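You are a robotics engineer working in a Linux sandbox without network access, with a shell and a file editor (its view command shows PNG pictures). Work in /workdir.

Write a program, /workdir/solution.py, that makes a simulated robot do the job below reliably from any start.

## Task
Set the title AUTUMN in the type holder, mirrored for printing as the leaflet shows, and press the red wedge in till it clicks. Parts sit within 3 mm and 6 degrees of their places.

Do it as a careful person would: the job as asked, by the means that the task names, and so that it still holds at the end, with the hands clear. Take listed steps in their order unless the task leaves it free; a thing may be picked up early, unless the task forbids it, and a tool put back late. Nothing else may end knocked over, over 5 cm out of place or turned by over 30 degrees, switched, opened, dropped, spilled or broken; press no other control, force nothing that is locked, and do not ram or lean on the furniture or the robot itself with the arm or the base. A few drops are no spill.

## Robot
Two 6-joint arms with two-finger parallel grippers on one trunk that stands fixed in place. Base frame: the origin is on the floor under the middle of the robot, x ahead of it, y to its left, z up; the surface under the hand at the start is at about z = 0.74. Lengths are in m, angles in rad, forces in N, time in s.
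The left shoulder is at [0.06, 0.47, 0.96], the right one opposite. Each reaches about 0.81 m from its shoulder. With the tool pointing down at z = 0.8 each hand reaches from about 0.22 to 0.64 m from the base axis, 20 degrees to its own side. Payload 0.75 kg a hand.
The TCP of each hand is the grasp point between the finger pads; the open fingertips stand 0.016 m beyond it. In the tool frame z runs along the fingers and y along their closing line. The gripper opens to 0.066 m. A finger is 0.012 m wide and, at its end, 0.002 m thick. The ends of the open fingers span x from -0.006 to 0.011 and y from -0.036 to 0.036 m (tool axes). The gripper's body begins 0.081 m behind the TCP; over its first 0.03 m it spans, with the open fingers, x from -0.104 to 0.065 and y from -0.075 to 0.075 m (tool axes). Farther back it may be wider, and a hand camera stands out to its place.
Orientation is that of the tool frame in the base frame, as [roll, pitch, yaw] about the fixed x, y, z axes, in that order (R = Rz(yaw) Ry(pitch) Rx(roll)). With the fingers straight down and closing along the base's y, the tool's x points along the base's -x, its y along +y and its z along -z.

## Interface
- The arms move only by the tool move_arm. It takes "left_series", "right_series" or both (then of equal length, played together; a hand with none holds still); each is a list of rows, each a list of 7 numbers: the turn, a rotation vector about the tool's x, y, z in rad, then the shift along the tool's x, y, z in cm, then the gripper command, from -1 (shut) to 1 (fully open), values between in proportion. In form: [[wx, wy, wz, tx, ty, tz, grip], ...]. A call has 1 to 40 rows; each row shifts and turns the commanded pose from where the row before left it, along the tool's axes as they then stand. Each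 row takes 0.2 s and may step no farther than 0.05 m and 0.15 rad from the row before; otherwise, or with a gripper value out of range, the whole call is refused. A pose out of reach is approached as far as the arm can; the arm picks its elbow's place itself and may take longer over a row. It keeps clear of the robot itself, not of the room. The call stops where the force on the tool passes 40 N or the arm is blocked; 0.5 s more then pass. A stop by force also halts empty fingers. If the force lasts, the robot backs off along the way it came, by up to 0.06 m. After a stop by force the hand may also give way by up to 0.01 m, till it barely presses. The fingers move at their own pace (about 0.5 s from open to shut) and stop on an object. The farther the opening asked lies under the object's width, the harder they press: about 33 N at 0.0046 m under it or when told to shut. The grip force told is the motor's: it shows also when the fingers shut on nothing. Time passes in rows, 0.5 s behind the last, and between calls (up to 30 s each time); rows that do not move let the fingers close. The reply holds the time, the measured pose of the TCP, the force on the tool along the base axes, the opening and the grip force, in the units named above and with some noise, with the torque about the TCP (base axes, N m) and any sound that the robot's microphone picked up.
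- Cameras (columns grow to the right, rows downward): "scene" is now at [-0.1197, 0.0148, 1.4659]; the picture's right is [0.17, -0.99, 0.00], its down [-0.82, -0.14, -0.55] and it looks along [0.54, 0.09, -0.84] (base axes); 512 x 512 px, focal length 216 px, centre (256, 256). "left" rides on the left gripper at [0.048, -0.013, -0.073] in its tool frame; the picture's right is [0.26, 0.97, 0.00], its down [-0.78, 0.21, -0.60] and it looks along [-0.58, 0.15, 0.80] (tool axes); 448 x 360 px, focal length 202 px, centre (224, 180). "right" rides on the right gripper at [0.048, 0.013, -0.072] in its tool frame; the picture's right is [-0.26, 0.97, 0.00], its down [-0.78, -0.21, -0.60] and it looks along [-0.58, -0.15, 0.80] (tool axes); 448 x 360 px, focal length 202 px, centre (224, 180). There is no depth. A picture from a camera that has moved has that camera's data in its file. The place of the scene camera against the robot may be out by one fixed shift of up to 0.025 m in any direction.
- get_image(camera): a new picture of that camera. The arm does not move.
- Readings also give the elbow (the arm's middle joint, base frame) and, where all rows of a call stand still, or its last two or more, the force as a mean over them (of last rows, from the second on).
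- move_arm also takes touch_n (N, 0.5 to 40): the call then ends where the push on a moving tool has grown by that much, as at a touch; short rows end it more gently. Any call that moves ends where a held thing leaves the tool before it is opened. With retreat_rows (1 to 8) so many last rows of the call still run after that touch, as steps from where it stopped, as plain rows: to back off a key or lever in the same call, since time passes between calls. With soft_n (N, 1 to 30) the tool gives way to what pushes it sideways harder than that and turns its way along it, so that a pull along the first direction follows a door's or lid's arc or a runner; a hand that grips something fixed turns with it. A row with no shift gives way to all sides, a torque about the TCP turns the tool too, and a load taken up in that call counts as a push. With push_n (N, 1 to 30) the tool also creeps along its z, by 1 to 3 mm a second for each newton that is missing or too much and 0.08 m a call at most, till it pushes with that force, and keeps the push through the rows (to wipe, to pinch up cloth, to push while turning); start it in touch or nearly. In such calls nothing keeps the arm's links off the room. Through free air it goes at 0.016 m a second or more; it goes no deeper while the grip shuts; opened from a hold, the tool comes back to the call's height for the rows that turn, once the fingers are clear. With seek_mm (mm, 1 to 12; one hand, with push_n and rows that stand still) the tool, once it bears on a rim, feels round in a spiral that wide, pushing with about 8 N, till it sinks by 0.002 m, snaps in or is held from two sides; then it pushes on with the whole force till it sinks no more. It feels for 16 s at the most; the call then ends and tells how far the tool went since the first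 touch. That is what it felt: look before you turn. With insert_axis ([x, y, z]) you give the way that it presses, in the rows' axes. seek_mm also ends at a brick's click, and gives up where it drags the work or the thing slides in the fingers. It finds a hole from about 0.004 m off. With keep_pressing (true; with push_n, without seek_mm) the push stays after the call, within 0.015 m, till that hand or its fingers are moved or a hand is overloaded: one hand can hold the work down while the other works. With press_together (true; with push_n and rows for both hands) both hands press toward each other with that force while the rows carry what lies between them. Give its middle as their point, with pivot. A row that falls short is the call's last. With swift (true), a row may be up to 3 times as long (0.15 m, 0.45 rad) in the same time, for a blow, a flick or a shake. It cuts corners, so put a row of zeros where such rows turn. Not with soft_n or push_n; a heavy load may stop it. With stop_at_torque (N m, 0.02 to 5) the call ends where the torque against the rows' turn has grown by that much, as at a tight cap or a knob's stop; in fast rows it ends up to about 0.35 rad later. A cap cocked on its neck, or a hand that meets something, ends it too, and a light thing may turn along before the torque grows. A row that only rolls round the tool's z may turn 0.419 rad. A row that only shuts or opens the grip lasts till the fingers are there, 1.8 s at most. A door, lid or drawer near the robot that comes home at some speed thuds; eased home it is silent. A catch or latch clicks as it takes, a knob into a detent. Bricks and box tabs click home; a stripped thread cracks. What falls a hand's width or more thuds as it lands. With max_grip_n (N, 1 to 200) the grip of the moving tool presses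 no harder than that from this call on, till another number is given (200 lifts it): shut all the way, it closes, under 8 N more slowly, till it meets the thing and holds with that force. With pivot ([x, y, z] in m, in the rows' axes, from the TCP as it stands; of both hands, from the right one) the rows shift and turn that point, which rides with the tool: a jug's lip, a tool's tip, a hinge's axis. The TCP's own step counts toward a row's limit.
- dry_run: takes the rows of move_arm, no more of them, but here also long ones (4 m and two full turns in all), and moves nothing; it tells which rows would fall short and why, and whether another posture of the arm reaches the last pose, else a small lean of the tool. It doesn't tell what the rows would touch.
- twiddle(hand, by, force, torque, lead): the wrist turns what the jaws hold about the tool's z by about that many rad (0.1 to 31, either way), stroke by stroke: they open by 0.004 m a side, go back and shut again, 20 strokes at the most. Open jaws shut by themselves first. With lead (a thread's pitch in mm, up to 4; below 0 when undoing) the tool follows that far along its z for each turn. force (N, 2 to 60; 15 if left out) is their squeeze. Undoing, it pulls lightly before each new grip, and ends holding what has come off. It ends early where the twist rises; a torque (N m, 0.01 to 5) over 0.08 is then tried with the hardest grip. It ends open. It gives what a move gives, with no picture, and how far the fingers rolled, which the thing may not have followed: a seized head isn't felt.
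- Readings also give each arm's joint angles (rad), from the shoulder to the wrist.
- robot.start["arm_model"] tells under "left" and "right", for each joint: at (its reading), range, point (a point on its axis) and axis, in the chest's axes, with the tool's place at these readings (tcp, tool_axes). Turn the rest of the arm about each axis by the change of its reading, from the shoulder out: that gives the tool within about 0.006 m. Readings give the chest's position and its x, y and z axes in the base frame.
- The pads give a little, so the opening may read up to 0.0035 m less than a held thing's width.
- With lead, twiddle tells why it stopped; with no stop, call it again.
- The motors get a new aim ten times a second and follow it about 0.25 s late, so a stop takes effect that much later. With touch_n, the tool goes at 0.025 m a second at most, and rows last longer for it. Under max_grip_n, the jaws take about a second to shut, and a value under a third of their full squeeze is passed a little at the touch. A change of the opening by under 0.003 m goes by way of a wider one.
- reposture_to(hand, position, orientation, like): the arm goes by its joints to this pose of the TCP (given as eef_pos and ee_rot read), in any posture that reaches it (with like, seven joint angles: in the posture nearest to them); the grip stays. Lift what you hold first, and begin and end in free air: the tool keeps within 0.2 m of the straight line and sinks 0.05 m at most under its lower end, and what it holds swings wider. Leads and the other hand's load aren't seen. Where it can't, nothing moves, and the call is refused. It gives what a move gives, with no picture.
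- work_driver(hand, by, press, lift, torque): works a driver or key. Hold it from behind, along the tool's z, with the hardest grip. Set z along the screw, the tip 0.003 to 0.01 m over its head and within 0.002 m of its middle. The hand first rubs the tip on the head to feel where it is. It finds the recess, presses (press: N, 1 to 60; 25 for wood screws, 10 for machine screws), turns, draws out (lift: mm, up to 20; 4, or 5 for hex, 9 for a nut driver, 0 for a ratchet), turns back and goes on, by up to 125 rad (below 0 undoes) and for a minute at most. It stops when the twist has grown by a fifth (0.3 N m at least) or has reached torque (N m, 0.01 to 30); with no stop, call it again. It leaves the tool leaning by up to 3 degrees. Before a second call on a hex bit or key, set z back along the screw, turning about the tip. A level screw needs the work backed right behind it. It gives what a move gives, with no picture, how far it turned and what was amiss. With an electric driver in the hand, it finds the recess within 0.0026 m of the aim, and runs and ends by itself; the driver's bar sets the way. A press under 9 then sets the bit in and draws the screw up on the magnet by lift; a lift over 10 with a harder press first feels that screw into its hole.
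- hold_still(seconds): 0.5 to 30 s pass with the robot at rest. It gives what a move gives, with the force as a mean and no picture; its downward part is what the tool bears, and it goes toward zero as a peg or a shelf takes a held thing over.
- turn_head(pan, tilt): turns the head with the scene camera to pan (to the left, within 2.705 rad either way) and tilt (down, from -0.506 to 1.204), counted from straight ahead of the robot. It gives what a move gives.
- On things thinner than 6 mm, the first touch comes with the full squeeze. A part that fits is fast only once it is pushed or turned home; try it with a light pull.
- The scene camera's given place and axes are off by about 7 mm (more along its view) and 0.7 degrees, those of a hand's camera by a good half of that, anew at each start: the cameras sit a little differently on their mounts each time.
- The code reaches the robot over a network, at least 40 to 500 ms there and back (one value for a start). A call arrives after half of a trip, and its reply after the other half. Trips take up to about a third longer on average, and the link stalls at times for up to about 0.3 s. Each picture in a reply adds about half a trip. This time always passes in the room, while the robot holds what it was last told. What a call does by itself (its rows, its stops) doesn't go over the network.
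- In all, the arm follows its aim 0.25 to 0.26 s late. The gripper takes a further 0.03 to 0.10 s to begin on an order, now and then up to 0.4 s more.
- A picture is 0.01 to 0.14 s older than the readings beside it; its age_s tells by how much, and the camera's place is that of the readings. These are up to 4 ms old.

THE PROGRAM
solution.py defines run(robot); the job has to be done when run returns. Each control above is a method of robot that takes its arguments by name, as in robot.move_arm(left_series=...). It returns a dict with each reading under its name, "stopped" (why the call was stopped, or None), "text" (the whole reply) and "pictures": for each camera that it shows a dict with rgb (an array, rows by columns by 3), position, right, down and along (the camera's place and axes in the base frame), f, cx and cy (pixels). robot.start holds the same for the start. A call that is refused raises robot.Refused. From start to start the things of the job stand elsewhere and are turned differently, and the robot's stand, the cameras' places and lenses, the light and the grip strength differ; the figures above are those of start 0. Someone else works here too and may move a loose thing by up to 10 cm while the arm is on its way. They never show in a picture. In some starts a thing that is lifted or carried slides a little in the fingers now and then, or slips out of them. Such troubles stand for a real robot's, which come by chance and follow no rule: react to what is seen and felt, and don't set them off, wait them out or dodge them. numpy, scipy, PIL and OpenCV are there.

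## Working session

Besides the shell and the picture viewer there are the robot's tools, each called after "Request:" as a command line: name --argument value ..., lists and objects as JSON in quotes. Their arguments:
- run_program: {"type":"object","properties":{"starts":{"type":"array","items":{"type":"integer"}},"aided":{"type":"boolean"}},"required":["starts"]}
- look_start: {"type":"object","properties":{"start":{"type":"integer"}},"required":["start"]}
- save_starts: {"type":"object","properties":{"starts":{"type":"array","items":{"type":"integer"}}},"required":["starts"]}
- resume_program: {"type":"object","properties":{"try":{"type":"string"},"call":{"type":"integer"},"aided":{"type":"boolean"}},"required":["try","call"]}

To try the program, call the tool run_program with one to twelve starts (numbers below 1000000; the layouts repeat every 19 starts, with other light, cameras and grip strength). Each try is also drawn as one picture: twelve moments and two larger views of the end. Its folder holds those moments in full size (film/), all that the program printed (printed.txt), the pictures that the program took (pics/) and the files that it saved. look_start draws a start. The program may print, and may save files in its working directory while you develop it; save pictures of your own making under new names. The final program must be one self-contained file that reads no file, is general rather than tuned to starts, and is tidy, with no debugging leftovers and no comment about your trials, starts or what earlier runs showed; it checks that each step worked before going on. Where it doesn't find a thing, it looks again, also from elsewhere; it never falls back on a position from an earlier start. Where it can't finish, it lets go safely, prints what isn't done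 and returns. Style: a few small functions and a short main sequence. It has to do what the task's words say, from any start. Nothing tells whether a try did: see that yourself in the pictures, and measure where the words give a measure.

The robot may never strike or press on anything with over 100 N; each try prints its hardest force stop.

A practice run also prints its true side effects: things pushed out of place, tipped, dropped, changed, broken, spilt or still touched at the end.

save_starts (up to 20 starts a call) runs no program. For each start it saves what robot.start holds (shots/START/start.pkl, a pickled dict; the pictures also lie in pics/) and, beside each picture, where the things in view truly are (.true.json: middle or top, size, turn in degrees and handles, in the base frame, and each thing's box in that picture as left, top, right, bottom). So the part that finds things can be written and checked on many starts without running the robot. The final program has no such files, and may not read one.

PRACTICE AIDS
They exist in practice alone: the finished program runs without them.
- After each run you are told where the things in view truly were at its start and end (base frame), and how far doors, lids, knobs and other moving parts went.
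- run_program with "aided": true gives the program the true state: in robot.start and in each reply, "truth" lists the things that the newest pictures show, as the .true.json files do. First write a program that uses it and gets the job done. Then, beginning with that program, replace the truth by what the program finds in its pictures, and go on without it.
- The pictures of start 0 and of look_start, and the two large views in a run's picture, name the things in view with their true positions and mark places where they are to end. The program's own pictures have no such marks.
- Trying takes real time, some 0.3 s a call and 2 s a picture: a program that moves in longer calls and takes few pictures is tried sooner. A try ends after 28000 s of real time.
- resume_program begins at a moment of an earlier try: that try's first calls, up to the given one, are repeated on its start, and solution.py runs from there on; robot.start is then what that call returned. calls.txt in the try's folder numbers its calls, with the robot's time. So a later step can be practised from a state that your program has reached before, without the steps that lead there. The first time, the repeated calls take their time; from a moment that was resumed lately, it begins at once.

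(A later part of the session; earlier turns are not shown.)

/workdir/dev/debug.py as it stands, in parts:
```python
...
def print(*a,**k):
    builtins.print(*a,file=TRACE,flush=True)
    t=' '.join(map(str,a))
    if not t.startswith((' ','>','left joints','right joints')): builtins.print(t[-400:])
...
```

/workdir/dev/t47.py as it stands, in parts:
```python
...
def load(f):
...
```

View /workdir/dev/chk035.png

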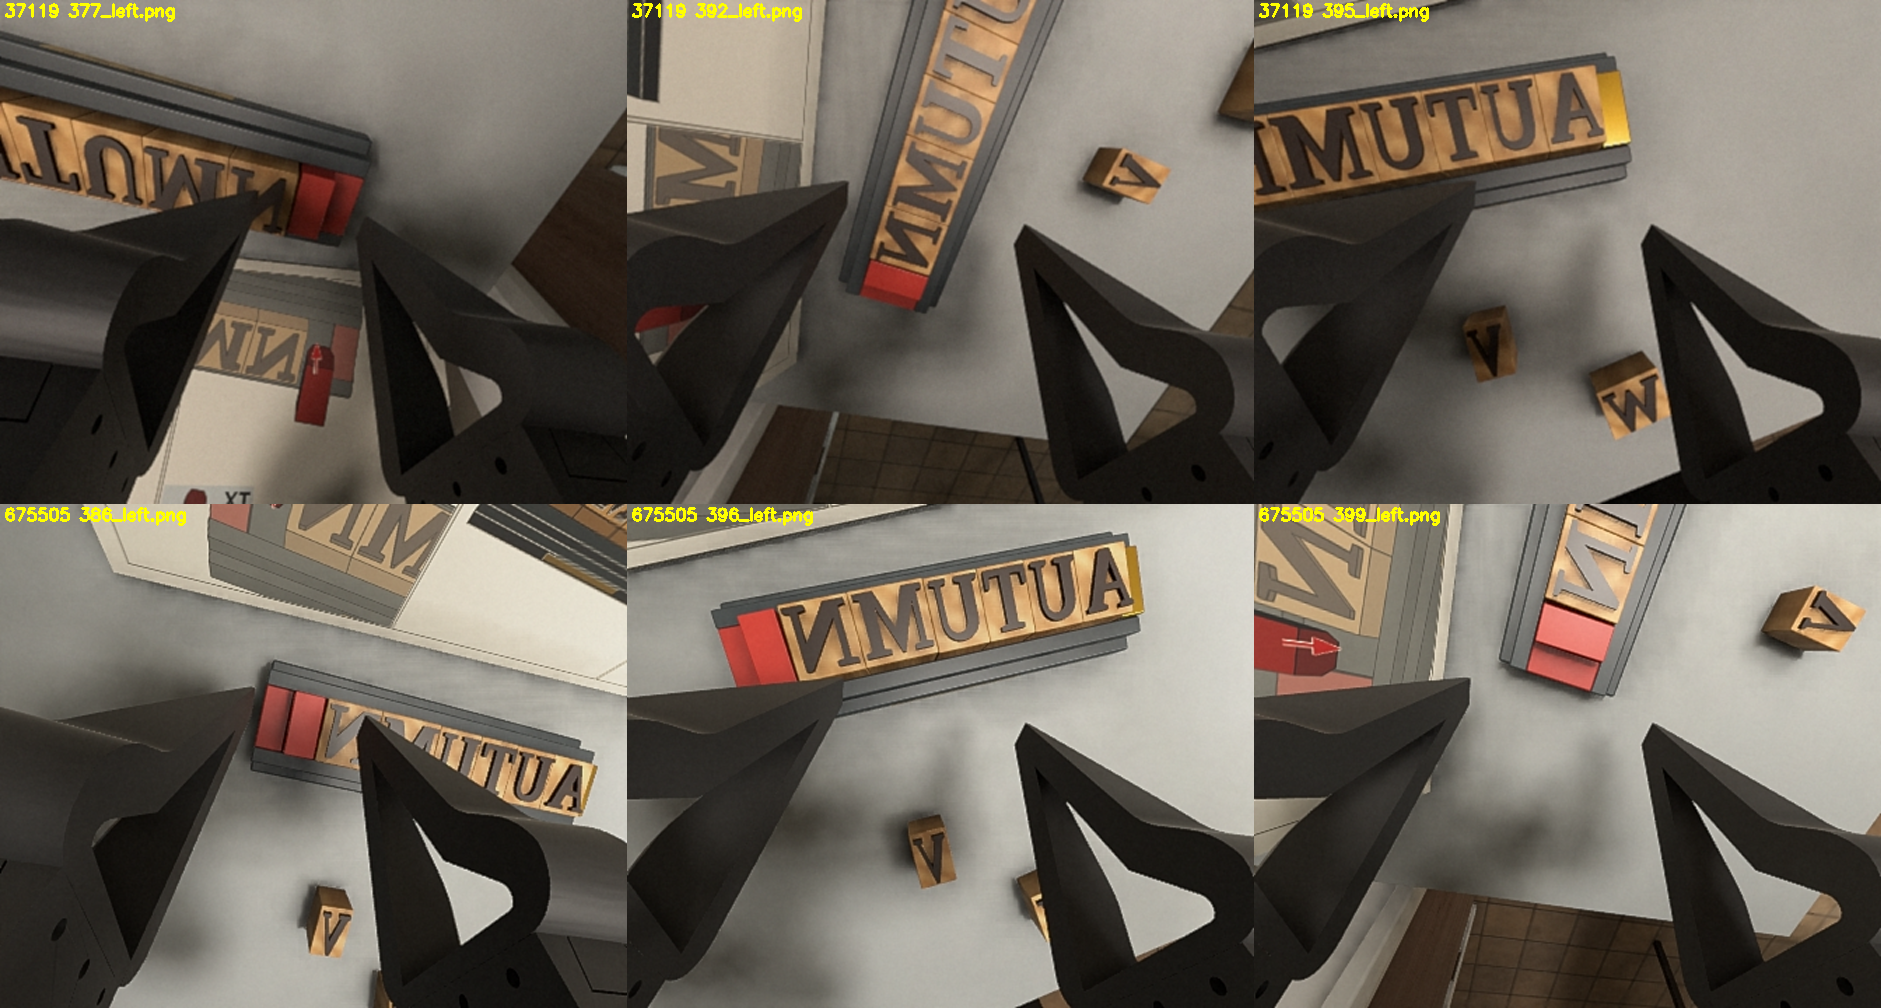

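Request:
run_program --starts '[55920,938060,270558,436364,671780,720609,974347,642202,109616,85856,981306,446148]'

```text
start 55920: the program ran to its end; ended at 659 s after 311 calls; force stops 0; side effects: none; picture: runs/036_start55920/film.png
truly, at the start (base frame, m): type holder middle [0.481, -0.049, 0.753], turned -86.0 degrees; letter-a type block middle [0.381, -0.097, 0.752], turned -151.0 degrees; letter-u type block middle [0.5, -0.186, 0.752], turned 62.0 degrees; letter-t type block middle [0.387, -0.197, 0.752], turned 38.0 degrees; letter-u type block middle [0.372, 0.047, 0.752], turned 77.0 degrees; letter-m type block middle [0.302, -0.183, 0.752], turned 33.0 degrees; letter-n type block middle [0.341, 0.11, 0.752], turned -32.0 degrees; locking wedge middle [0.41, 0.169, 0.75], turned 99.0 degrees; stove pillar middle [0.346, -0.381, 0.773], turned -90.0 degrees; stove pillar middle [0.346, -0.427, 0.773], turned -90.0 degrees; letter-w type block middle [0.326, -0.067, 0.752], turned -86.0 degrees; tealight middle [0.486, -0.425, 0.747], turned -90.0 degrees; letter-v type block middle [0.381, -0.005, 0.752], turned -95.0 degrees; stove pillar middle [0.346, -0.473, 0.773], turned -90.0 degrees; pillar rack middle [0.346, -0.45, 0.746], turned -90.0 degrees; type leaflet middle [0.644, -0.055, 0.873], turned -88.0 degrees
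truly, at the end (base frame, m): type holder middle [0.481, -0.049, 0.753], turned -86.0 degrees; letter-a type block middle [0.486, -0.119, 0.766], turned -86.0 degrees; letter-u type block middle [0.484, -0.095, 0.766], turned -86.0 degrees; letter-t type block middle [0.483, -0.073, 0.766], turned -86.0 degrees; letter-u type block middle [0.481, -0.051, 0.766], turned -86.0 degrees; letter-m type block middle [0.479, -0.025, 0.766], turned -86.0 degrees; letter-n type block middle [0.477, 0.004, 0.766], turned -86.0 degrees; locking wedge middle [0.475, 0.026, 0.764], turned -86.0 degrees; stove pillar middle [0.346, -0.381, 0.773], turned -90.0 degrees; stove pillar middle [0.346, -0.427, 0.773], turned -90.0 degrees; stove pillar middle [0.346, -0.473, 0.773], turned -90.0 degrees; pillar rack middle [0.346, -0.45, 0.746], turned -90.0 degrees; seal handle middle [0.346, -0.519, 0.777], turned -90.0 degrees; tealight middle [0.486, -0.425, 0.747], turned -90.0 degrees; square seal head middle [0.361, -0.6, 0.75], turned -78.0 degrees; door lever middle [0.606, 0.411, 1.021], turned to -0.0 degrees (shut 0.0, open 40.0)
truly, parts that move: door lever turns from 0 (shut) to 40 (open) degrees: -0 at the start, -0 to -0 on the way, -0 at the end
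AUTUMN is set and the wedge has clicked in.

start 938060: the program ran to its end; ended at 959 s after 437 calls; force stops 0; side effects: none; picture: runs/036_start938060/film.png
truly, at the start (base frame, m): type holder middle [0.519, 0.04, 0.753], turned -81.0 degrees; letter-a type block middle [0.407, 0.096, 0.752], turned -2.0 degrees; letter-u type block middle [0.419, -0.094, 0.752], turned 70.0 degrees; letter-t type block middle [0.375, -0.154, 0.752], turned -62.0 degrees; letter-u type block middle [0.506, -0.099, 0.752], turned -162.0 degrees; letter-m type block middle [0.368, -0.218, 0.752], turned -142.0 degrees; letter-n type block middle [0.429, 0.146, 0.752], turned 32.0 degrees; locking wedge middle [0.354, -0.105, 0.75], turned 95.0 degrees; stove pillar middle [0.396, -0.331, 0.773], turned -90.0 degrees; letter-w type block middle [0.376, -0.017, 0.752], turned -86.0 degrees; stove pillar middle [0.396, -0.377, 0.773], turned -90.0 degrees; letter-v type block middle [0.431, 0.045, 0.752], turned -95.0 degrees; stove pillar middle [0.396, -0.423, 0.773], turned -90.0 degrees; pillar rack middle [0.396, -0.4, 0.746], turned -90.0 degrees; tealight middle [0.536, -0.375, 0.747], turned -90.0 degrees; seal handle middle [0.396, -0.469, 0.777], turned -90.0 degrees
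truly, at the end (base frame, m): type holder middle [0.519, 0.04, 0.753], turned -81.0 degrees; letter-a type block middle [0.531, -0.029, 0.766], turned -81.0 degrees; letter-u type block middle [0.527, -0.006, 0.766], turned -81.0 degrees; letter-t type block middle [0.524, 0.016, 0.766], turned -81.0 degrees; letter-u type block middle [0.52, 0.038, 0.766], turned -81.0 degrees; letter-m type block middle [0.516, 0.065, 0.766], turned -81.0 degrees; letter-n type block middle [0.511, 0.093, 0.766], turned -81.0 degrees; locking wedge middle [0.507, 0.115, 0.764], turned 99.0 degrees; stove pillar middle [0.396, -0.377, 0.773], turned -90.0 degrees; stove pillar middle [0.396, -0.331, 0.773], turned -90.0 degrees; stove pillar middle [0.396, -0.423, 0.773], turned -90.0 degrees; seal handle middle [0.396, -0.469, 0.777], turned -90.0 degrees; pillar rack middle [0.396, -0.4, 0.746], turned -90.0 degrees; tealight middle [0.536, -0.375, 0.747], turned -90.0 degrees; sealing set board middle [0.516, -0.525, 0.747], turned -90.0 degrees; melting spoon middle [0.376, -0.664, 0.748], turned -90.0 degrees
Setback: the N isn't where it was.
AUTUMN is set and the wedge has clicked in.

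start 270558: the program ran to its end; ended at 749 s after 406 calls; force stops 0; side effects: none; picture: runs/036_start270558/film.png
truly, at the start (base frame, m): type holder middle [0.539, -0.045, 0.753], turned -94.0 degrees; letter-a type block middle [0.452, 0.051, 0.752], turned -21.0 degrees; letter-u type block middle [0.447, -0.057, 0.752], turned -85.0 degrees; letter-t type block middle [0.553, -0.239, 0.752], turned 165.0 degrees; letter-u type block middle [0.513, 0.151, 0.752], turned -163.0 degrees; letter-m type block middle [0.377, -0.125, 0.752], turned -133.0 degrees; letter-n type block middle [0.36, 0.065, 0.752], turned 128.0 degrees; locking wedge middle [0.489, -0.18, 0.75], turned -127.0 degrees; letter-w type block middle [0.376, -0.067, 0.752], turned -86.0 degrees; letter-v type block middle [0.431, -0.005, 0.752], turned -95.0 degrees; stove pillar middle [0.396, -0.381, 0.773], turned -90.0 degrees; type leaflet middle [0.695, -0.079, 0.873], turned -91.0 degrees; stove pillar middle [0.396, -0.427, 0.773], turned -90.0 degrees; pillar rack middle [0.396, -0.45, 0.746], turned -90.0 degrees; stove pillar middle [0.396, -0.473, 0.773], turned -90.0 degrees
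truly, at the end (base frame, m): type holder middle [0.539, -0.045, 0.753], turned -94.0 degrees; letter-a type block middle [0.535, -0.116, 0.766], turned -94.0 degrees; letter-u type block middle [0.536, -0.092, 0.766], turned -94.0 degrees; letter-t type block middle [0.537, -0.069, 0.766], turned -94.0 degrees; letter-u type block middle [0.539, -0.047, 0.766], turned -94.0 degrees; letter-m type block middle [0.541, -0.02, 0.766], turned -94.0 degrees; letter-n type block middle [0.543, 0.009, 0.766], turned -94.0 degrees; locking wedge middle [0.544, 0.03, 0.764], turned 86.0 degrees; stove pillar middle [0.396, -0.381, 0.773], turned -90.0 degrees; stove pillar middle [0.396, -0.427, 0.773], turned -90.0 degrees; stove pillar middle [0.396, -0.473, 0.773], turned -90.0 degrees; pillar rack middle [0.396, -0.45, 0.746], turned -90.0 degrees; seal handle middle [0.396, -0.519, 0.777], turned -90.0 degrees; tealight middle [0.536, -0.425, 0.747], turned -90.0 degrees; square seal head middle [0.411, -0.6, 0.75], turned -78.0 degrees; letter-w type block middle [0.376, -0.067, 0.752], turned -86.0 degrees
AUTUMN is set and the wedge has clicked in.

start 436364: the program ran to its end; ended at 871 s after 352 calls; force stops 0; side effects: none; picture: runs/036_start436364/film.png
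truly, at the start (base frame, m): type holder middle [0.511, -0.025, 0.753], turned -89.0 degrees; letter-a type block middle [0.485, 0.223, 0.752], turned 70.0 degrees; letter-u type block middle [0.471, 0.162, 0.752], turned -15.0 degrees; letter-t type block middle [0.361, 0.261, 0.752], turned -69.0 degrees; letter-u type block middle [0.535, 0.248, 0.752], turned -169.0 degrees; letter-m type block middle [0.51, -0.19, 0.752], turned -176.0 degrees; letter-n type block middle [0.41, 0.146, 0.752], turned 121.0 degrees; locking wedge middle [0.415, -0.058, 0.75], turned -173.0 degrees; door lever middle [0.656, 0.511, 1.021], turned to -0.0 degrees (shut 0.0, open 40.0); letter-w type block middle [0.376, 0.033, 0.752], turned -86.0 degrees; letter-v type block middle [0.431, 0.095, 0.752], turned -95.0 degrees; stove pillar middle [0.396, -0.281, 0.773], turned -90.0 degrees; type leaflet middle [0.689, 0.047, 0.873], turned -92.0 degrees; stove pillar middle [0.396, -0.327, 0.773], turned -90.0 degrees
truly, at the end (base frame, m): type holder middle [0.511, -0.025, 0.753], turned -89.0 degrees; letter-a type block middle [0.512, -0.095, 0.766], turned -89.0 degrees; letter-u type block middle [0.512, -0.071, 0.766], turned -89.0 degrees; letter-t type block middle [0.511, -0.049, 0.766], turned -89.0 degrees; letter-u type block middle [0.511, -0.026, 0.766], turned -89.0 degrees; letter-m type block middle [0.511, 0.001, 0.766], turned -89.0 degrees; letter-n type block middle [0.511, 0.03, 0.766], turned -89.0 degrees; locking wedge middle [0.51, 0.051, 0.764], turned 91.0 degrees; seal handle middle [0.396, -0.419, 0.777], turned -90.0 degrees; stove pillar middle [0.396, -0.373, 0.773], turned -90.0 degrees; stove pillar middle [0.396, -0.327, 0.773],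 turned -90.0 degrees; stove pillar middle [0.396, -0.281, 0.773], turned -90.0 degrees; pillar rack middle [0.396, -0.35, 0.746], turned -90.0 degrees; square seal head middle [0.411, -0.5, 0.75], turned -78.0 degrees; tealight middle [0.536, -0.325, 0.747], turned -90.0 degrees; melting spoon middle [0.376, -0.614, 0.748], turned -90.0 degrees
truly, parts that move: door lever turns from 0 (shut) to 40 (open) degrees: -0 at the start, -0 to -0 on the way, -0 at the end
AUTUMN is set and the wedge has clicked in.

start 671780: the program ran to its end; ended at 628 s after 312 calls; force stops 0; side effects: none; picture: runs/036_start671780/film.png
truly, at the start (base frame, m): type holder middle [0.507, 0.046, 0.753], turned -82.0 degrees; letter-a type block middle [0.51, -0.112, 0.752], turned -8.0 degrees; letter-u type block middle [0.546, -0.202, 0.752], turned -31.0 degrees; letter-t type block middle [0.399, 0.177, 0.752], turned 147.0 degrees; letter-u type block middle [0.411, -0.082, 0.752], turned -78.0 degrees; letter-m type block middle [0.436, -0.218, 0.752], turned 48.0 degrees; letter-n type block middle [0.53, 0.197, 0.752], turned -7.0 degrees; locking wedge middle [0.352, 0.058, 0.75], turned 64.0 degrees; letter-w type block middle [0.376, -0.017, 0.752], turned -86.0 degrees; letter-v type block middle [0.431, 0.045, 0.752], turned -95.0 degrees; stove pillar middle [0.396, -0.331, 0.773], turned -90.0 degrees; stove pillar middle [0.396, -0.377, 0.773], turned -90.0 degrees; pillar rack middle [0.396, -0.4, 0.746], turned -90.0 degrees; stove pillar middle [0.396, -0.423, 0.773], turned -90.0 degrees; type leaflet middle [0.692, -0.009, 0.873], turned -88.0 degrees; tealight middle [0.536, -0.375, 0.747], turned -90.0 degrees
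truly, at the end (base frame, m): type holder middle [0.507, 0.046, 0.753], turned -82.0 degrees; letter-a type block middle [0.517, -0.024, 0.766], turned -82.0 degrees; letter-u type block middle [0.508, 0.044, 0.766], turned -82.0 degrees; letter-t type block middle [0.511, 0.022, 0.766], turned -82.0 degrees; letter-u type block middle [0.514, 0.0, 0.766], turned -82.0 degrees; letter-m type block middle [0.504, 0.07, 0.766], turned -82.0 degrees; letter-n type block middle [0.5, 0.099, 0.766], turned -83.0 degrees; locking wedge middle [0.497, 0.121, 0.764], turned -83.0 degrees; stove pillar middle [0.396, -0.377, 0.773], turned -90.0 degrees; stove pillar middle [0.396, -0.331, 0.773], turned -90.0 degrees; stove pillar middle [0.396, -0.423, 0.773], turned -90.0 degrees; seal handle middle [0.396, -0.469, 0.777], turned -90.0 degrees; pillar rack middle [0.396, -0.4, 0.746], turned -90.0 degrees; square seal head middle [0.411, -0.55, 0.75], turned -78.0 degrees; tealight middle [0.536, -0.375, 0.747], turned -90.0 degrees; sealing set board middle [0.516, -0.525, 0.747], turned -90.0 degrees
AUTUMN is set and the wedge has clicked in.

start 720609: the program ran to its end; ended at 865 s after 412 calls; force stops 0; side effects: none; picture: runs/036_start720609/film.png
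truly, at the start (base frame, m): type holder middle [0.54, -0.118, 0.753], turned -89.0 degrees; letter-a type block middle [0.364, 0.052, 0.752], turned -61.0 degrees; letter-u type block middle [0.487, -0.317, 0.752], turned -120.0 degrees; letter-t type block middle [0.428, -0.28, 0.752], turned 60.0 degrees; letter-u type block middle [0.491, 0.03, 0.752], turned 99.0 degrees; letter-m type block middle [0.363, -0.334, 0.752], turned -143.0 degrees; letter-n type block middle [0.463, -0.108, 0.752], turned 0.0 degrees; locking wedge middle [0.553, 0.026, 0.75], turned -15.0 degrees; stove pillar middle [0.396, -0.431, 0.773], turned -90.0 degrees; stove pillar middle [0.396, -0.477, 0.773], turned -90.0 degrees; letter-w type block middle [0.376, -0.117, 0.752], turned -86.0 degrees; letter-v type block middle [0.431, -0.055, 0.752], turned -95.0 degrees; stove pillar middle [0.396, -0.523, 0.773], turned -90.0 degrees; pillar rack middle [0.396, -0.5, 0.746], turned -90.0 degrees; tealight middle [0.536, -0.475, 0.747], turned -90.0 degrees; seal handle middle [0.396, -0.569, 0.777], turned -90.0 degrees
truly, at the end (base frame, m): type holder middle [0.54, -0.118, 0.753], turned -89.0 degrees; letter-a type block middle [0.54, -0.189, 0.766], turned -89.0 degrees; letter-u type block middle [0.54, -0.165, 0.766], turned -89.0 degrees; letter-t type block middle [0.54, -0.143, 0.766], turned -89.0 degrees; letter-u type block middle [0.539, -0.121, 0.766], turned -89.0 degrees; letter-m type block middle [0.539, -0.094, 0.766], turned -89.0 degrees; letter-n type block middle [0.539, -0.065, 0.766], turned -89.0 degrees; locking wedge middle [0.539, -0.043, 0.764], turned 91.0 degrees; stove pillar middle [0.396, -0.431, 0.773], turned -90.0 degrees; stove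 pillar middle [0.396, -0.477, 0.773], turned -90.0 degrees; pillar rack middle [0.396, -0.5, 0.746], turned -90.0 degrees; seal handle middle [0.396, -0.569, 0.777], turned -90.0 degrees; letter-w type block middle [0.376, -0.117, 0.752], turned -86.0 degrees; tealight middle [0.536, -0.475, 0.747], turned -90.0 degrees; door lever middle [0.656, 0.362, 1.021], turned to -0.0 degrees (shut 0.0, open 40.0); square seal head middle [0.411, -0.65, 0.75], turned -78.0 degrees
truly, parts that move: door lever turns from 0 (shut) to 40 (open) degrees: -0 at the start, -0 to -0 on the way, -0 at the end
Setback: the T isn't where it was.
Setback: the right arm was stopped: stopped in row 37 (right hand): the arm was blocked (hand on something outside); the commanded pose is now the measured one.
AUTUMN is set and the wedge has clicked in.

start 974347: the program ran to its end; ended at 621 s after 354 calls; force stops 0; side effects: none; picture: runs/036_start974347/film.png
truly, at the start (base frame, m): type holder middle [0.479, -0.117, 0.753], turned -99.0 degrees; letter-a type block middle [0.294, 0.111, 0.752], turned -6.0 degrees; letter-u type block middle [0.33, -0.254, 0.752], turned -68.0 degrees; letter-t type block middle [0.392, 0.037, 0.752], turned 29.0 degrees; letter-u type block middle [0.462, 0.084, 0.752], turned 126.0 degrees; letter-m type block middle [0.436, -0.313, 0.752], turned 16.0 degrees; letter-n type block middle [0.343, 0.03, 0.752], turned 1.0 degrees; locking wedge middle [0.42, 0.117, 0.75], turned -174.0 degrees; letter-v type block middle [0.381, -0.055, 0.752], turned -95.0 degrees; letter-w type block middle [0.326, -0.117, 0.752], turned -86.0 degrees; stove pillar middle [0.346, -0.431, 0.773], turned -90.0 degrees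; type leaflet middle [0.645, -0.095, 0.873], turned -90.0 degrees; stove pillar middle [0.346, -0.477, 0.773], turned -90.0 degrees; stove pillar middle [0.346, -0.523, 0.773], turned -90.0 degrees; door lever middle [0.606, 0.361, 1.021], turned to -0.0 degrees (shut 0.0, open 40.0); pillar rack middle [0.346, -0.5, 0.746], turned -90.0 degrees
truly, at the end (base frame, m): type holder middle [0.479, -0.117, 0.753], turned -99.0 degrees; letter-a type block middle [0.469, -0.187, 0.766], turned -99.0 degrees; letter-u type block middle [0.472, -0.163, 0.766], turned -99.0 degrees; letter-t type block middle [0.475, -0.141, 0.766], turned -99.0 degrees; letter-u type block middle [0.478, -0.119, 0.766], turned -99.0 degrees; letter-m type block middle [0.483, -0.093, 0.766], turned -99.0 degrees; letter-n type block middle [0.488, -0.064, 0.766], turned -99.0 degrees; locking wedge middle [0.491, -0.042, 0.764], turned 81.0 degrees; stove pillar middle [0.346, -0.431, 0.773], turned -90.0 degrees; stove pillar middle [0.346, -0.477, 0.773], turned -90.0 degrees; stove pillar middle [0.346, -0.523, 0.773], turned -90.0 degrees; pillar rack middle [0.346, -0.5, 0.746], turned -90.0 degrees; seal handle middle [0.346, -0.569, 0.777], turned -90.0 degrees; tealight middle [0.486, -0.475, 0.747], turned -90.0 degrees; letter-w type block middle [0.326, -0.117, 0.752], turned -86.0 degrees; door lever middle [0.606, 0.361, 1.021], turned to -0.0 degrees (shut 0.0, open 40.0)
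truly, parts that move: door lever turns from 0 (shut) to 40 (open) degrees: -0 at the start, -0 to -0 on the way, -0 at the end; door turns from 0 (shut) to 100 (open) degrees: 0 at the start, 0 to 0 on the way, 0 at the end
AUTUMN is set and the wedge has clicked in.

start 642202: the program ran to its end; ended at 946 s after 418 calls; force stops 0; side effects: none; picture: runs/036_start642202/film.png
truly, at the start (base frame, m): type holder middle [0.534, -0.026, 0.753], turned -95.0 degrees; letter-a type block middle [0.504, 0.121, 0.752], turned -136.0 degrees; letter-u type block middle [0.342, -0.11, 0.752], turned -156.0 degrees; letter-t type block middle [0.502, -0.275, 0.752], turned -94.0 degrees; letter-u type block middle [0.416, 0.146, 0.752], turned -80.0 degrees; letter-m type block middle [0.416, -0.191, 0.752], turned 70.0 degrees; letter-n type block middle [0.41, -0.115, 0.752], turned -139.0 degrees; locking wedge middle [0.48, 0.177, 0.75], turned 81.0 degrees; stove pillar middle [0.396, -0.331, 0.773], turned -90.0 degrees; stove pillar middle [0.396, -0.377, 0.773], turned -90.0 degrees; stove pillar middle [0.396, -0.423, 0.773], turned -90.0 degrees; pillar rack middle [0.396, -0.4, 0.746], turned -90.0 degrees; seal handle middle [0.396, -0.469, 0.777], turned -90.0 degrees; tealight middle [0.536, -0.375, 0.747], turned -90.0 degrees; letter-w type block middle [0.376, -0.017, 0.752], turned -86.0 degrees; letter-v type block middle [0.431, 0.045, 0.752], turned -95.0 degrees
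truly, at the end (base frame, m): type holder middle [0.534, -0.026, 0.753], turned -95.0 degrees; letter-a type block middle [0.527, -0.096, 0.766], turned -95.0 degrees; letter-u type block middle [0.53, -0.073, 0.766], turned -95.0 degrees; letter-t type block middle [0.531, -0.051, 0.766], turned -95.0 degrees; letter-u type block middle [0.534, -0.029, 0.766], turned -95.0 degrees; letter-m type block middle [0.536, -0.002, 0.766], turned -95.0 degrees; letter-n type block middle [0.539, 0.027, 0.766], turned -96.0 degrees; locking wedge middle [0.541, 0.049, 0.764], turned 86.0 degrees; stove pillar middle [0.396, -0.377, 0.773], turned -90.0 degrees; stove pillar middle [0.396, -0.331, 0.773], turned -90.0 degrees; stove pillar middle [0.396, -0.423, 0.773], turned -90.0 degrees; seal handle middle [0.396, -0.469, 0.777], turned -90.0 degrees; pillar rack middle [0.396, -0.4, 0.746], turned -90.0 degrees; tealight middle [0.536, -0.375, 0.747], turned -90.0 degrees; sealing set board middle [0.516, -0.525, 0.747], turned -90.0 degrees; melting spoon middle [0.376, -0.664, 0.748], turned -90.0 degrees
Setback: the U isn't where it was.
Setback: the wedge isn't where it was.
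AUTUMN is set and the wedge has clicked in.

start 109616: the program ran to its end; ended at 755 s after 413 calls; force stops 0; side effects: none; picture: runs/036_start109616/film.png
truly, at the start (base frame, m): type holder middle [0.523, 0.05, 0.753], turned -91.0 degrees; letter-a type block middle [0.428, 0.189, 0.752], turned -151.0 degrees; letter-u type block middle [0.489, -0.243, 0.752], turned -170.0 degrees; letter-t type block middle [0.493, -0.092, 0.752], turned 85.0 degrees; letter-u type block middle [0.378, 0.127, 0.752], turned 122.0 degrees; letter-m type block middle [0.461, -0.145, 0.752], turned 72.0 degrees; letter-n type block middle [0.359, 0.05, 0.752], turned 85.0 degrees; locking wedge middle [0.547, -0.09, 0.75], turned -103.0 degrees; letter-v type block middle [0.431, 0.045, 0.752], turned -95.0 degrees; letter-w type block middle [0.376, -0.017, 0.752], turned -86.0 degrees; stove pillar middle [0.396, -0.331, 0.773], turned -90.0 degrees; type leaflet middle [0.695, 0.005, 0.873], turned -90.0 degrees; stove pillar middle [0.396, -0.377, 0.773], turned -90.0 degrees
truly, at the end (base frame, m): type holder middle [0.523, 0.05, 0.753], turned -91.0 degrees; letter-a type block middle [0.522, -0.02, 0.766], turned -91.0 degrees; letter-u type block middle [0.523, 0.048, 0.766], turned -91.0 degrees; letter-t type block middle [0.522, 0.026, 0.766], turned -91.0 degrees; letter-u type block middle [0.522, 0.004, 0.766], turned -91.0 degrees; letter-m type block middle [0.523, 0.075, 0.766], turned -91.0 degrees; letter-n type block middle [0.524, 0.104, 0.766], turned -91.0 degrees; locking wedge middle [0.524, 0.126, 0.764], turned 88.0 degrees; stove pillar middle [0.396, -0.377, 0.773], turned -90.0 degrees; stove pillar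 middle [0.396, -0.331, 0.773], turned -90.0 degrees; stove pillar middle [0.396, -0.423, 0.773], turned -90.0 degrees; seal handle middle [0.396, -0.469, 0.777], turned -90.0 degrees; pillar rack middle [0.396, -0.4, 0.746], turned -90.0 degrees; tealight middle [0.536, -0.375, 0.747], turned -90.0 degrees; sealing set board middle [0.516, -0.525, 0.747], turned -90.0 degrees; melting spoon middle [0.376, -0.664, 0.748], turned -90.0 degrees
truly, parts that move: door lever turns from 0 (shut) to 40 (open) degrees: -0 at the start, -0 to -0 on the way, -0 at the end
AUTUMN is set and the wedge has clicked in.

start 85856: the program ran to its end; ended at 768 s after 356 calls; force stops 0; side effects: none; picture: runs/036_start85856/film.png
truly, at the start (base frame, m): type holder middle [0.518, 0.031, 0.753], turned 74.0 degrees; letter-a type block middle [0.408, 0.177, 0.752], turned 81.0 degrees; letter-u type block middle [0.505, -0.167, 0.752], turned 156.0 degrees; letter-t type block middle [0.348, -0.089, 0.752], turned 6.0 degrees; letter-u type block middle [0.398, -0.093, 0.752], turned -95.0 degrees; letter-m type block middle [0.405, -0.178, 0.752], turned -157.0 degrees; letter-n type block middle [0.352, 0.143, 0.752], turned 113.0 degrees; locking wedge middle [0.452, -0.194, 0.75], turned -9.0 degrees; stove pillar middle [0.396, -0.331, 0.773], turned -90.0 degrees; stove pillar middle [0.396, -0.377, 0.773], turned -90.0 degrees; letter-w type block middle [0.376, -0.017, 0.752], turned -86.0 degrees; letter-v type block middle [0.431, 0.045, 0.752], turned -95.0 degrees; stove pillar middle [0.396, -0.423, 0.773], turned -90.0 degrees; pillar rack middle [0.396, -0.4, 0.746], turned -90.0 degrees; seal handle middle [0.396, -0.469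, 0.777], turned -90.0 degrees; tealight middle [0.536, -0.375, 0.747], turned -90.0 degrees
truly, at the end (base frame, m): type holder middle [0.517, 0.031, 0.753], turned 74.0 degrees; letter-a type block middle [0.536, 0.099, 0.766], turned 74.0 degrees; letter-u type block middle [0.518, 0.033, 0.766], turned 74.0 degrees; letter-t type block middle [0.524, 0.054, 0.766], turned 74.0 degrees; letter-u type block middle [0.53, 0.076, 0.766], turned 74.0 degrees; letter-m type block middle [0.51, 0.007, 0.766], turned 74.0 degrees; letter-n type block middle [0.502, -0.021, 0.766], turned 74.0 degrees; locking wedge middle [0.497, -0.042, 0.764], turned -105.0 degrees; stove pillar middle [0.396, -0.377, 0.773], turned -90.0 degrees; stove pillar middle [0.396, -0.331, 0.773], turned -90.0 degrees; stove pillar middle [0.396, -0.423, 0.773], turned -90.0 degrees; seal handle middle [0.396, -0.469, 0.777], turned -90.0 degrees; pillar rack middle [0.396, -0.4, 0.746], turned -90.0 degrees; tealight middle [0.536, -0.375, 0.747], turned -90.0 degrees; sealing set board middle [0.516, -0.525, 0.747], turned -90.0 degrees; melting spoon middle [0.376, -0.664, 0.748], turned -90.0 degrees
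truly, parts that move: door lever turns from 0 (shut) to 40 (open) degrees: -0 at the start, -0 to -0 on the way, -0 at the end
Setback: the A isn't where it was.
AUTUMN is set and the wedge has clicked in.

start 981306: the program ran to its end; ended at 551 s after 276 calls; force stops 0; side effects: none; picture: runs/036_start981306/film.png
truly, at the start (base frame, m): type holder middle [0.475, -0.003, 0.753], turned 72.0 degrees; letter-a type block middle [0.325, 0.179, 0.752], turned 103.0 degrees; letter-u type block middle [0.449, -0.168, 0.752], turned 151.0 degrees; letter-t type block middle [0.364, 0.126, 0.752], turned 51.0 degrees; letter-u type block middle [0.315, 0.072, 0.752], turned 121.0 degrees; letter-m type block middle [0.45, -0.257, 0.752], turned 23.0 degrees; letter-n type block middle [0.43, 0.139, 0.752], turned 165.0 degrees; locking wedge middle [0.363, -0.167, 0.75], turned 161.0 degrees; letter-v type block middle [0.381, -0.005, 0.752], turned -95.0 degrees; letter-w type block middle [0.326, -0.067, 0.752], turned -86.0 degrees; type leaflet middle [0.645, -0.045, 0.873], turned -90.0 degrees; stove pillar middle [0.346, -0.381, 0.773], turned -90.0 degrees; stove pillar middle [0.346, -0.427, 0.773], turned -90.0 degrees; stove pillar middle [0.346, -0.473, 0.773], turned -90.0 degrees; pillar rack middle [0.346, -0.45, 0.746], turned -90.0 degrees; tealight middle [0.486, -0.425, 0.747], turned -90.0 degrees
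truly, at the end (base frame, m): type holder middle [0.474, -0.004, 0.753], turned 72.0 degrees; letter-a type block middle [0.496, 0.063, 0.766], turned 72.0 degrees; letter-u type block middle [0.474, -0.001, 0.766], turned 72.0 degrees; letter-t type block middle [0.481, 0.02, 0.766], turned 72.0 degrees; letter-u type block middle [0.488, 0.041, 0.766], turned 72.0 degrees; letter-m type block middle [0.466, -0.027, 0.766], turned 72.0 degrees; letter-n type block middle [0.456, -0.055, 0.766], turned 73.0 degrees; locking wedge middle [0.45, -0.076, 0.764], turned 73.0 degrees; stove pillar middle [0.346, -0.381, 0.773], turned -90.0 degrees; stove pillar middle [0.346, -0.427, 0.773], turned -90.0 degrees; stove pillar middle [0.346, -0.473, 0.773], turned -90.0 degrees; pillar rack middle [0.346, -0.45, 0.746], turned -90.0 degrees; seal handle middle [0.346, -0.519, 0.777], turned -90.0 degrees; tealight middle [0.486, -0.425, 0.747], turned -90.0 degrees; square seal head middle [0.361, -0.6, 0.75], turned -78.0 degrees; door lever middle [0.606, 0.411, 1.021], turned to -0.0 degrees (shut 0.0, open 40.0)
truly, parts that move: door lever turns from 0 (shut) to 40 (open) degrees: -0 at the start, -0 to -0 on the way, -0 at the end
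AUTUMN is set and the wedge has clicked in.

start 446148: the program ran to its end; ended at 633 s after 329 calls; force stops 0; side effects: none; picture: runs/036_start446148/film.png
truly, at the start (base frame, m): type holder middle [0.476, 0.063, 0.753], turned -76.0 degrees; letter-a type block middle [0.381, 0.027, 0.752], turned -50.0 degrees; letter-u type block middle [0.306, -0.113, 0.752], turned -17.0 degrees; letter-t type block middle [0.411, -0.125, 0.752], turned -36.0 degrees; letter-u type block middle [0.441, 0.201, 0.752], turned 75.0 degrees; letter-m type block middle [0.461, -0.088, 0.752], turned -3.0 degrees; letter-n type block middle [0.379, 0.237, 0.752], turned -166.0 degrees; locking wedge middle [0.451, 0.263, 0.75], turned 173.0 degrees; letter-v type block middle [0.381, 0.095, 0.752], turned -95.0 degrees; letter-w type block middle [0.326, 0.033, 0.752], turned -86.0 degrees; stove pillar middle [0.346, -0.281, 0.773], turned -90.0 degrees; door lever middle [0.606, 0.511, 1.021], turned to -0.0 degrees (shut 0.0, open 40.0); stove pillar middle [0.346, -0.327, 0.773], turned -90.0 degrees; type leaflet middle [0.645, 0.055, 0.873], turned -90.0 degrees; stove pillar middle [0.346, -0.373, 0.773], turned -90.0 degrees; pillar rack middle [0.346, -0.35, 0.746], turned -90.0 degrees
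truly, at the end (base frame, m): type holder middle [0.476, 0.063, 0.753], turned -75.0 degrees; letter-a type block middle [0.494, -0.005, 0.766], turned -75.0 degrees; letter-u type block middle [0.476, 0.061, 0.766], turned -75.0 degrees; letter-t type block middle [0.482, 0.04, 0.766], turned -75.0 degrees; letter-u type block middle [0.488, 0.019, 0.766], turned -75.0 degrees; letter-m type block middle [0.469, 0.087, 0.766], turned -75.0 degrees; letter-n type block middle [0.462, 0.115, 0.766], turned -75.0 degrees; locking wedge middle [0.457, 0.137, 0.764], turned 105.0 degrees; seal handle middle [0.346, -0.419, 0.777], turned -90.0 degrees; stove pillar middle [0.346, -0.373, 0.773], turned -90.0 degrees; stove pillar middle [0.346, -0.327, 0.773], turned -90.0 degrees; stove pillar middle [0.346, -0.281, 0.773], turned -90.0 degrees; pillar rack middle [0.346, -0.35, 0.746], turned -90.0 degrees; square seal head middle [0.361, -0.5, 0.75], turned -78.0 degrees; tealight middle [0.486, -0.325, 0.747], turned -90.0 degrees; sealing set board middle [0.466, -0.475, 0.747], turned -90.0 degrees
truly, parts that move: door lever turns from 0 (shut) to 40 (open) degrees: -0 at the start, -0 to -0 on the way, -0 at the end
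Setback: the T isn't where it was.
AUTUMN is set and the wedge has clicked in.
```

```bash
cd /workdir; d=runs/036_start720609; cat $d/printed.txt; grep -v -E "s (move_arm|get_image)$" $d/calls.txt | head; ls $d/film; ls $d/pics/*.png | wc -l; python - <<'E'
import json,glob,os,numpy as np
d='runs/036_start720609'
for p in sorted(glob.glob(d+'/pics/*.json')):
    j=json.load(open(p))
    print(os.path.basename(p),np.round(j['position'],3),np.round(j['along'],2), j.get('time_s',''))
E
```

```text
Setback: the T isn't where it was.
Setback: the right arm was stopped: stopped in row 37 (right hand): the arm was blocked (hand on something outside); the commanded pose is now the measured one.
AUTUMN is set and the wedge has clicked in.
00_0s.png
01_24s.png
02_72s.png
03_97s.png
04_123s.png
05_181s.png
06_250s.png
07_360s.png
08_458s.png
09_566s.png
10_777s.png
11_865s.png
103
000_left.json [0.301 0.036 1.092] [ 0.57  0.16 -0.81] 
000_right.json [ 0.329 -0.286  1.058] [ 0.57 -0.15 -0.81] 
000_scene.json [-0.107 -0.031  1.486] [ 0.68 -0.21 -0.7 ] 
004_left.json [0.258 0.109 1.005] [ 0.5   0.24 -0.83] 
006_left.json [0.31  0.13  0.992] [ 0.69  0.04 -0.72] 
009_left.json [0.34  0.111 0.979] [ 0.82  0.22 -0.53] 
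012_left.json [ 0.275 -0.006  0.997] [ 0.65 -0.16 -0.74] 
016_right.json [ 0.258 -0.11   0.999] [ 0.49 -0.26 -0.83] 
019_right.json [ 0.31  -0.126  0.994] [ 0.7  -0.03 -0.71] 
021_right.json [ 0.34  -0.111  0.979] [ 0.82 -0.22 -0.53] 
024_right.json [0.276 0.006 0.995] [ 0.64  0.17 -0.75] 
027_right.json [0.381 0.069 0.886] [-0.08 -0.28 -0.96] 
034_right.json [0.382 0.07  0.855] [-0.09 -0.28 -0.96] 
042_right.json [ 0.56  -0.18   0.908] [-0.22 -0.21 -0.95] 
045_right.json [ 0.563 -0.171  0.896] [-0.22 -0.25 -0.94] 
050_right.json [ 0.563 -0.171  0.88 ] [-0.22 -0.26 -0.94] 
054_right.json [ 0.564 -0.173  0.874] [-0.23 -0.27 -0.94] 
066_right.json [ 0.56  -0.192  0.912] [-0.23 -0.27 -0.93] 
069_right.json [ 0.528 -0.293  0.877] [-0.46 -0.32 -0.83] 
072_right.json [ 0.527 -0.294  0.842] [-0.48 -0.33 -0.81] 
078_right.json [ 0.561 -0.116  0.892] [-0.22 -0.52 -0.83] 
080_right.json [ 0.56  -0.117  0.883] [-0.22 -0.52 -0.83] 
082_right.json [ 0.56  -0.117  0.869] [-0.23 -0.51 -0.83] 
093_right.json [ 0.562 -0.119  0.86 ] [-0.24 -0.52 -0.82] 
100_right.json [ 0.561 -0.137  0.908] [-0.23 -0.51 -0.83] 
103_right.json [ 0.389 -0.316  0.875] [ 0.49  0.39 -0.78] 
107_right.json [ 0.248 -0.077  1.035] [ 0.5  -0.18 -0.85] 
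109_right.json [ 0.303 -0.097  1.025] [ 0.67  0.05 -0.74] 
111_right.json [ 0.33  -0.085  1.01 ] [ 0.82 -0.12 -0.57] 
114_right.json [0.272 0.038 1.021] [ 0.59  0.26 -0.76] 
118_left.json [0.243 0.092 1.024] [ 0.55  0.14 -0.83] 
120_left.json [0.302 0.115 1.021] [ 0.7  -0.11 -0.71] 
122_left.json [0.326 0.098 1.007] [ 0.85  0.04 -0.52] 
125_left.json [ 0.268 -0.022  1.022] [ 0.6  -0.3  -0.74] 
129_right.json [ 0.556 -0.223  0.896] [-0.22 -0.05 -0.97] 
133_right.json [ 0.391 -0.263  0.899] [ 0.12  0.22 -0.97] 
135_right.json [ 0.59  -0.139  0.894] [-0.58  0.25 -0.78] 
139_right.json [ 0.621 -0.441  0.912] [-0.38  0.07 -0.92] 
144_right.json [ 0.252 -0.123  1.038] [ 0.41 -0.34 -0.85] 
146_right.json [ 0.3   -0.139  1.024] [ 0.65 -0.19 -0.74] 
149_right.json [ 0.335 -0.122  1.007] [ 0.72 -0.4  -0.57] 
151_right.json [ 0.265 -0.005  1.027] [ 0.64  0.03 -0.76] 
155_left.json [0.247 0.134 1.022] [ 0.47  0.32 -0.83] 
157_left.json [0.3   0.149 1.02 ] [ 0.7   0.13 -0.71] 
159_left.json [0.329 0.13  1.005] [ 0.78  0.33 -0.53] 
161_left.json [0.26  0.016 1.02 ] [ 0.67 -0.08 -0.73] 
165_right.json [ 0.561 -0.233  0.894] [-0.2  -0.04 -0.98] 
167_right.json [ 0.455 -0.317  0.875] [-0.37 -0.42 -0.83] 
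171_right.json [ 0.455 -0.318  0.842] [-0.37 -0.42 -0.83] 
175_right.json [ 0.529 -0.188  0.886] [ 0.2   0.58 -0.79] 
178_right.json [ 0.525 -0.182  0.88 ] [ 0.19  0.61 -0.77] 
184_right.json [ 0.526 -0.181  0.865] [ 0.19  0.6  -0.78] 
194_right.json [ 0.526 -0.183  0.856] [ 0.19  0.6  -0.78] 
204_right.json [ 0.53  -0.181  0.905] [-0.01  0.44 -0.9 ] 
209_left.json [0.482 0.034 0.87 ] [-0.08 -0.15 -0.99] 
213_left.json [0.483 0.039 0.851] [-0.07 -0.16 -0.98] 
218_left.json [ 0.411 -0.023  0.885] [-0.06  0.15 -0.99] 
227_right.json [0.391 0.007 0.871] [ 0.22 -0.37 -0.9 ] 
230_right.json [0.39 0.01 0.85] [ 0.23 -0.34 -0.91] 
233_right.json [ 0.56  -0.092  0.905] [-0.21 -0.35 -0.91] 
235_right.json [ 0.56  -0.092  0.892] [-0.21 -0.35 -0.91] 
241_right.json [ 0.562 -0.09   0.877] [-0.22 -0.36 -0.91] 
249_right.json [ 0.562 -0.09   0.87 ] [-0.23 -0.36 -0.9 ] 
257_right.json [ 0.558 -0.112  0.904] [-0.23 -0.51 -0.83] 
259_right.json [ 0.327 -0.338  0.881] [ 0.48  0.11 -0.87] 
264_right.json [ 0.328 -0.339  0.847] [ 0.46  0.1  -0.88] 
267_right.json [ 0.333 -0.031  0.884] [ 0.38 -0.18 -0.91] 
274_right.json [ 0.387 -0.07   0.878] [-0.44  0.26 -0.86] 
278_right.json [ 0.388 -0.07   0.844] [-0.44  0.25 -0.86] 
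282_right.json [ 0.561 -0.063  0.907] [-0.21 -0.35 -0.91] 
284_right.json [ 0.558 -0.061  0.891] [-0.21 -0.38 -0.9 ] 
286_right.json [ 0.559 -0.061  0.877] [-0.2  -0.39 -0.9 ] 
294_right.json [ 0.56  -0.062  0.868] [-0.22 -0.39 -0.89] 
304_right.json [ 0.558 -0.101  0.907] [-0.22 -0.5  -0.83] 
306_right.json [ 0.423 -0.096  0.876] [ 0.55 -0.17 -0.82] 
309_right.json [ 0.42  -0.097  0.842] [ 0.55 -0.17 -0.82] 
314_right.json [0.376 0.02  0.879] [ 0.35 -0.43 -0.83] 
320_right.json [0.404 0.003 0.894] [ 0.1  -0.25 -0.96] 
323_right.json [0.405 0.002 0.857] [ 0.09 -0.27 -0.96] 
326_right.json [ 0.557 -0.052  0.91 ] [-0.21 -0.2  -0.96] 
331_right.json [ 0.562 -0.055  0.902] [-0.21 -0.16 -0.96] 
336_right.json [ 0.563 -0.055  0.884] [-0.22 -0.17 -0.96] 
341_right.json [ 0.564 -0.058  0.875] [-0.23 -0.16 -0.96] 
351_right.json [ 0.559 -0.134  0.917] [-0.22 -0.27 -0.94] 
355_right.json [ 0.503 -0.089  0.9  ] [-0.1   0.24 -0.97] 
360_left.json [0.543 0.035 0.882] [-0.05 -0.13 -0.99] 
364_left.json [0.547 0.039 0.852] [-0.05 -0.15 -0.99] 
368_left.json [0.447 0.049 0.887] [ 0.05 -0.14 -0.99] 
378_right.json [0.475 0.01  0.869] [-0.13  0.18 -0.98] 
381_right.json [0.468 0.017 0.851] [-0.13  0.2  -0.97] 
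386_right.json [ 0.562 -0.057  0.916] [-0.19  0.06 -0.98] 
389_right.json [ 0.562 -0.057  0.9  ] [-0.19  0.05 -0.98] 
393_right.json [ 0.564 -0.056  0.888] [-0.2   0.04 -0.98] 
404_right.json [ 0.566 -0.056  0.882] [-0.2   0.06 -0.98] 
409_right.json [ 0.561 -0.051  0.887] [-0.2  -0.   -0.98] 
419_right.json [ 0.561 -0.052  0.882] [-0.2   0.02 -0.98] 
427_right.json [ 0.561 -0.051  0.886] [-0.2  -0.01 -0.98] 
433_right.json [ 0.561 -0.053  0.878] [-0.19 -0.01 -0.98] 
439_right.json [ 0.558 -0.121  0.912] [-0.23 -0.28 -0.93] 
443_right.json [ 0.544 -0.073  0.907] [-0.35  0.26 -0.9 ] 
445_right.json [ 0.546 -0.067  0.893] [-0.19  0.24 -0.95] 
457_right.json [ 0.545 -0.138  0.909] [-0.35  0.27 -0.9 ] 
460_right.json [ 0.561 -0.091  0.915] [-0.2  -0.02 -0.98] 
```

View /workdir/runs/036_start720609/film.png

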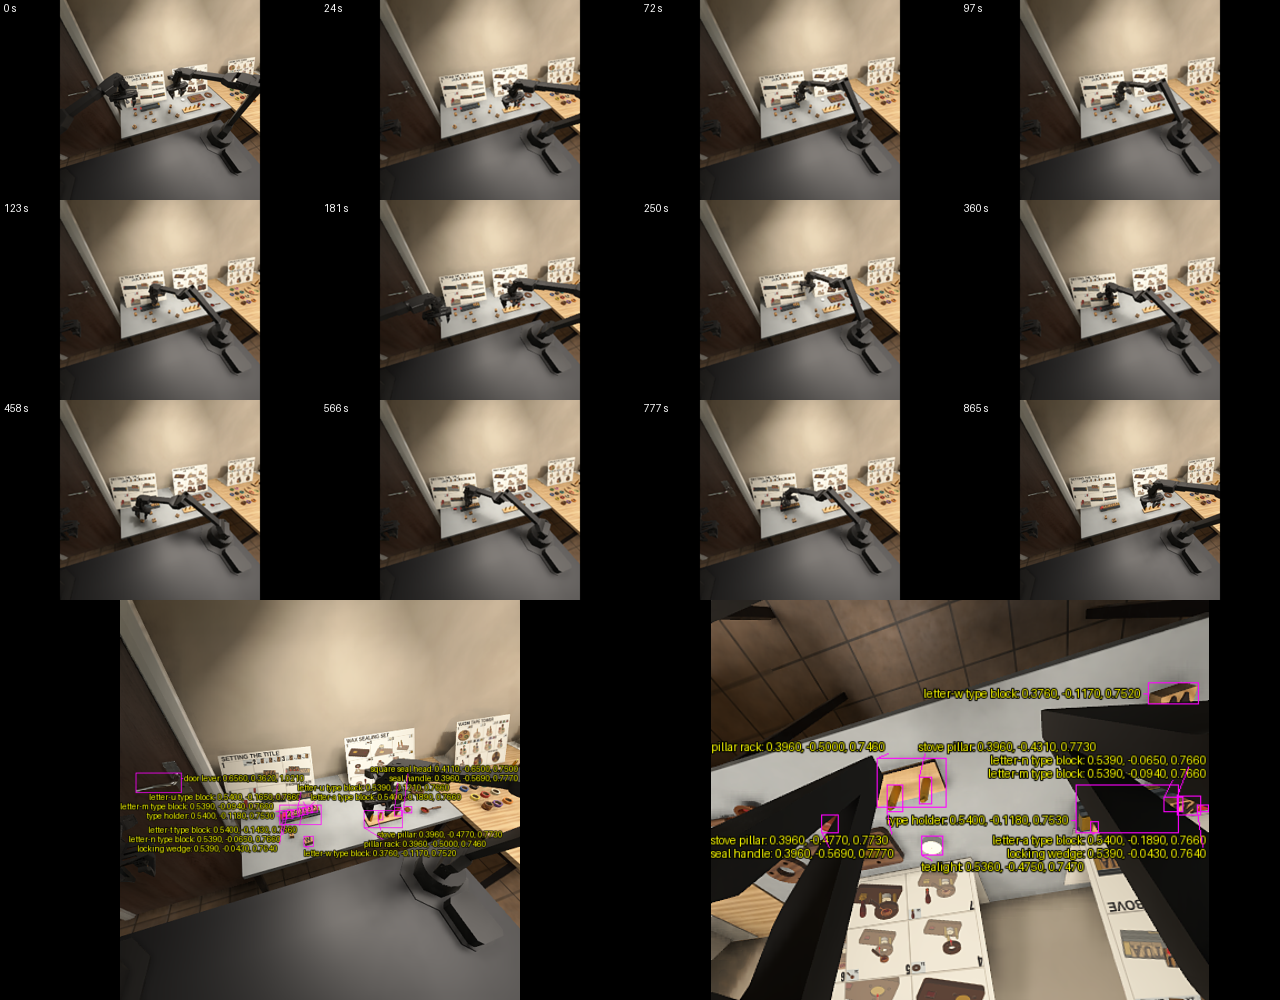

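```bash
cd /workdir; sed -n 88,135p runs/036_start720609/calls.txt | tr '\n' ';'; python - <<'E'
import glob,cv2,numpy as np,os
d='runs/036_start720609/pics/'
ims=[]
for n in ['103_right','107_right','109_right','111_right','114_right','129_right','133_right','135_right','139_right','144_right','146_right','165_right']:
    im=cv2.imread(d+n+'.png'); cv2.putText(im,n,(4,16),0,0.55,(0,255,255),2); ims.append(im)
cv2.imwrite('dev/chk036.png',np.vstack([np.hstack(ims[i:i+4]) for i in range(0,12,4)]))
E
```

```text
88 161.6 s move_arm;89 161.8 s get_image;90 168.1 s move_arm;91 168.3 s get_image;92 176.0 s move_arm;93 181.0 s move_arm;94 181.2 s get_image;95 183.7 s move_arm;96 183.9 s get_image;97 186.5 s move_arm;98 186.8 s get_image;99 192.2 s move_arm;100 192.5 s get_image;101 211.8 s move_arm;102 218.7 s move_arm;103 219.0 s get_image;104 229.1 s move_arm;105 230.2 s move_arm;106 230.5 s get_image;107 240.0 s move_arm;108 240.2 s get_image;109 249.9 s move_arm;110 256.2 s move_arm;111 256.5 s get_image;112 264.8 s move_arm;113 266.7 s move_arm;114 275.1 s move_arm;115 275.3 s get_image;116 278.0 s move_arm;117 278.2 s get_image;118 280.9 s move_arm;119 281.1 s get_image;120 285.6 s move_arm;121 285.8 s get_image;122 291.8 s move_arm;123 296.4 s move_arm;124 296.6 s get_image;125 299.1 s move_arm;126 299.3 s get_image;127 301.9 s move_arm;128 302.2 s get_image;129 306.4 s move_arm;130 306.6 s get_image;131 323.4 s move_arm;132 330.3 s move_arm;133 330.6 s get_image;134 336.4 s move_arm;135 336.6 s get_image;
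```

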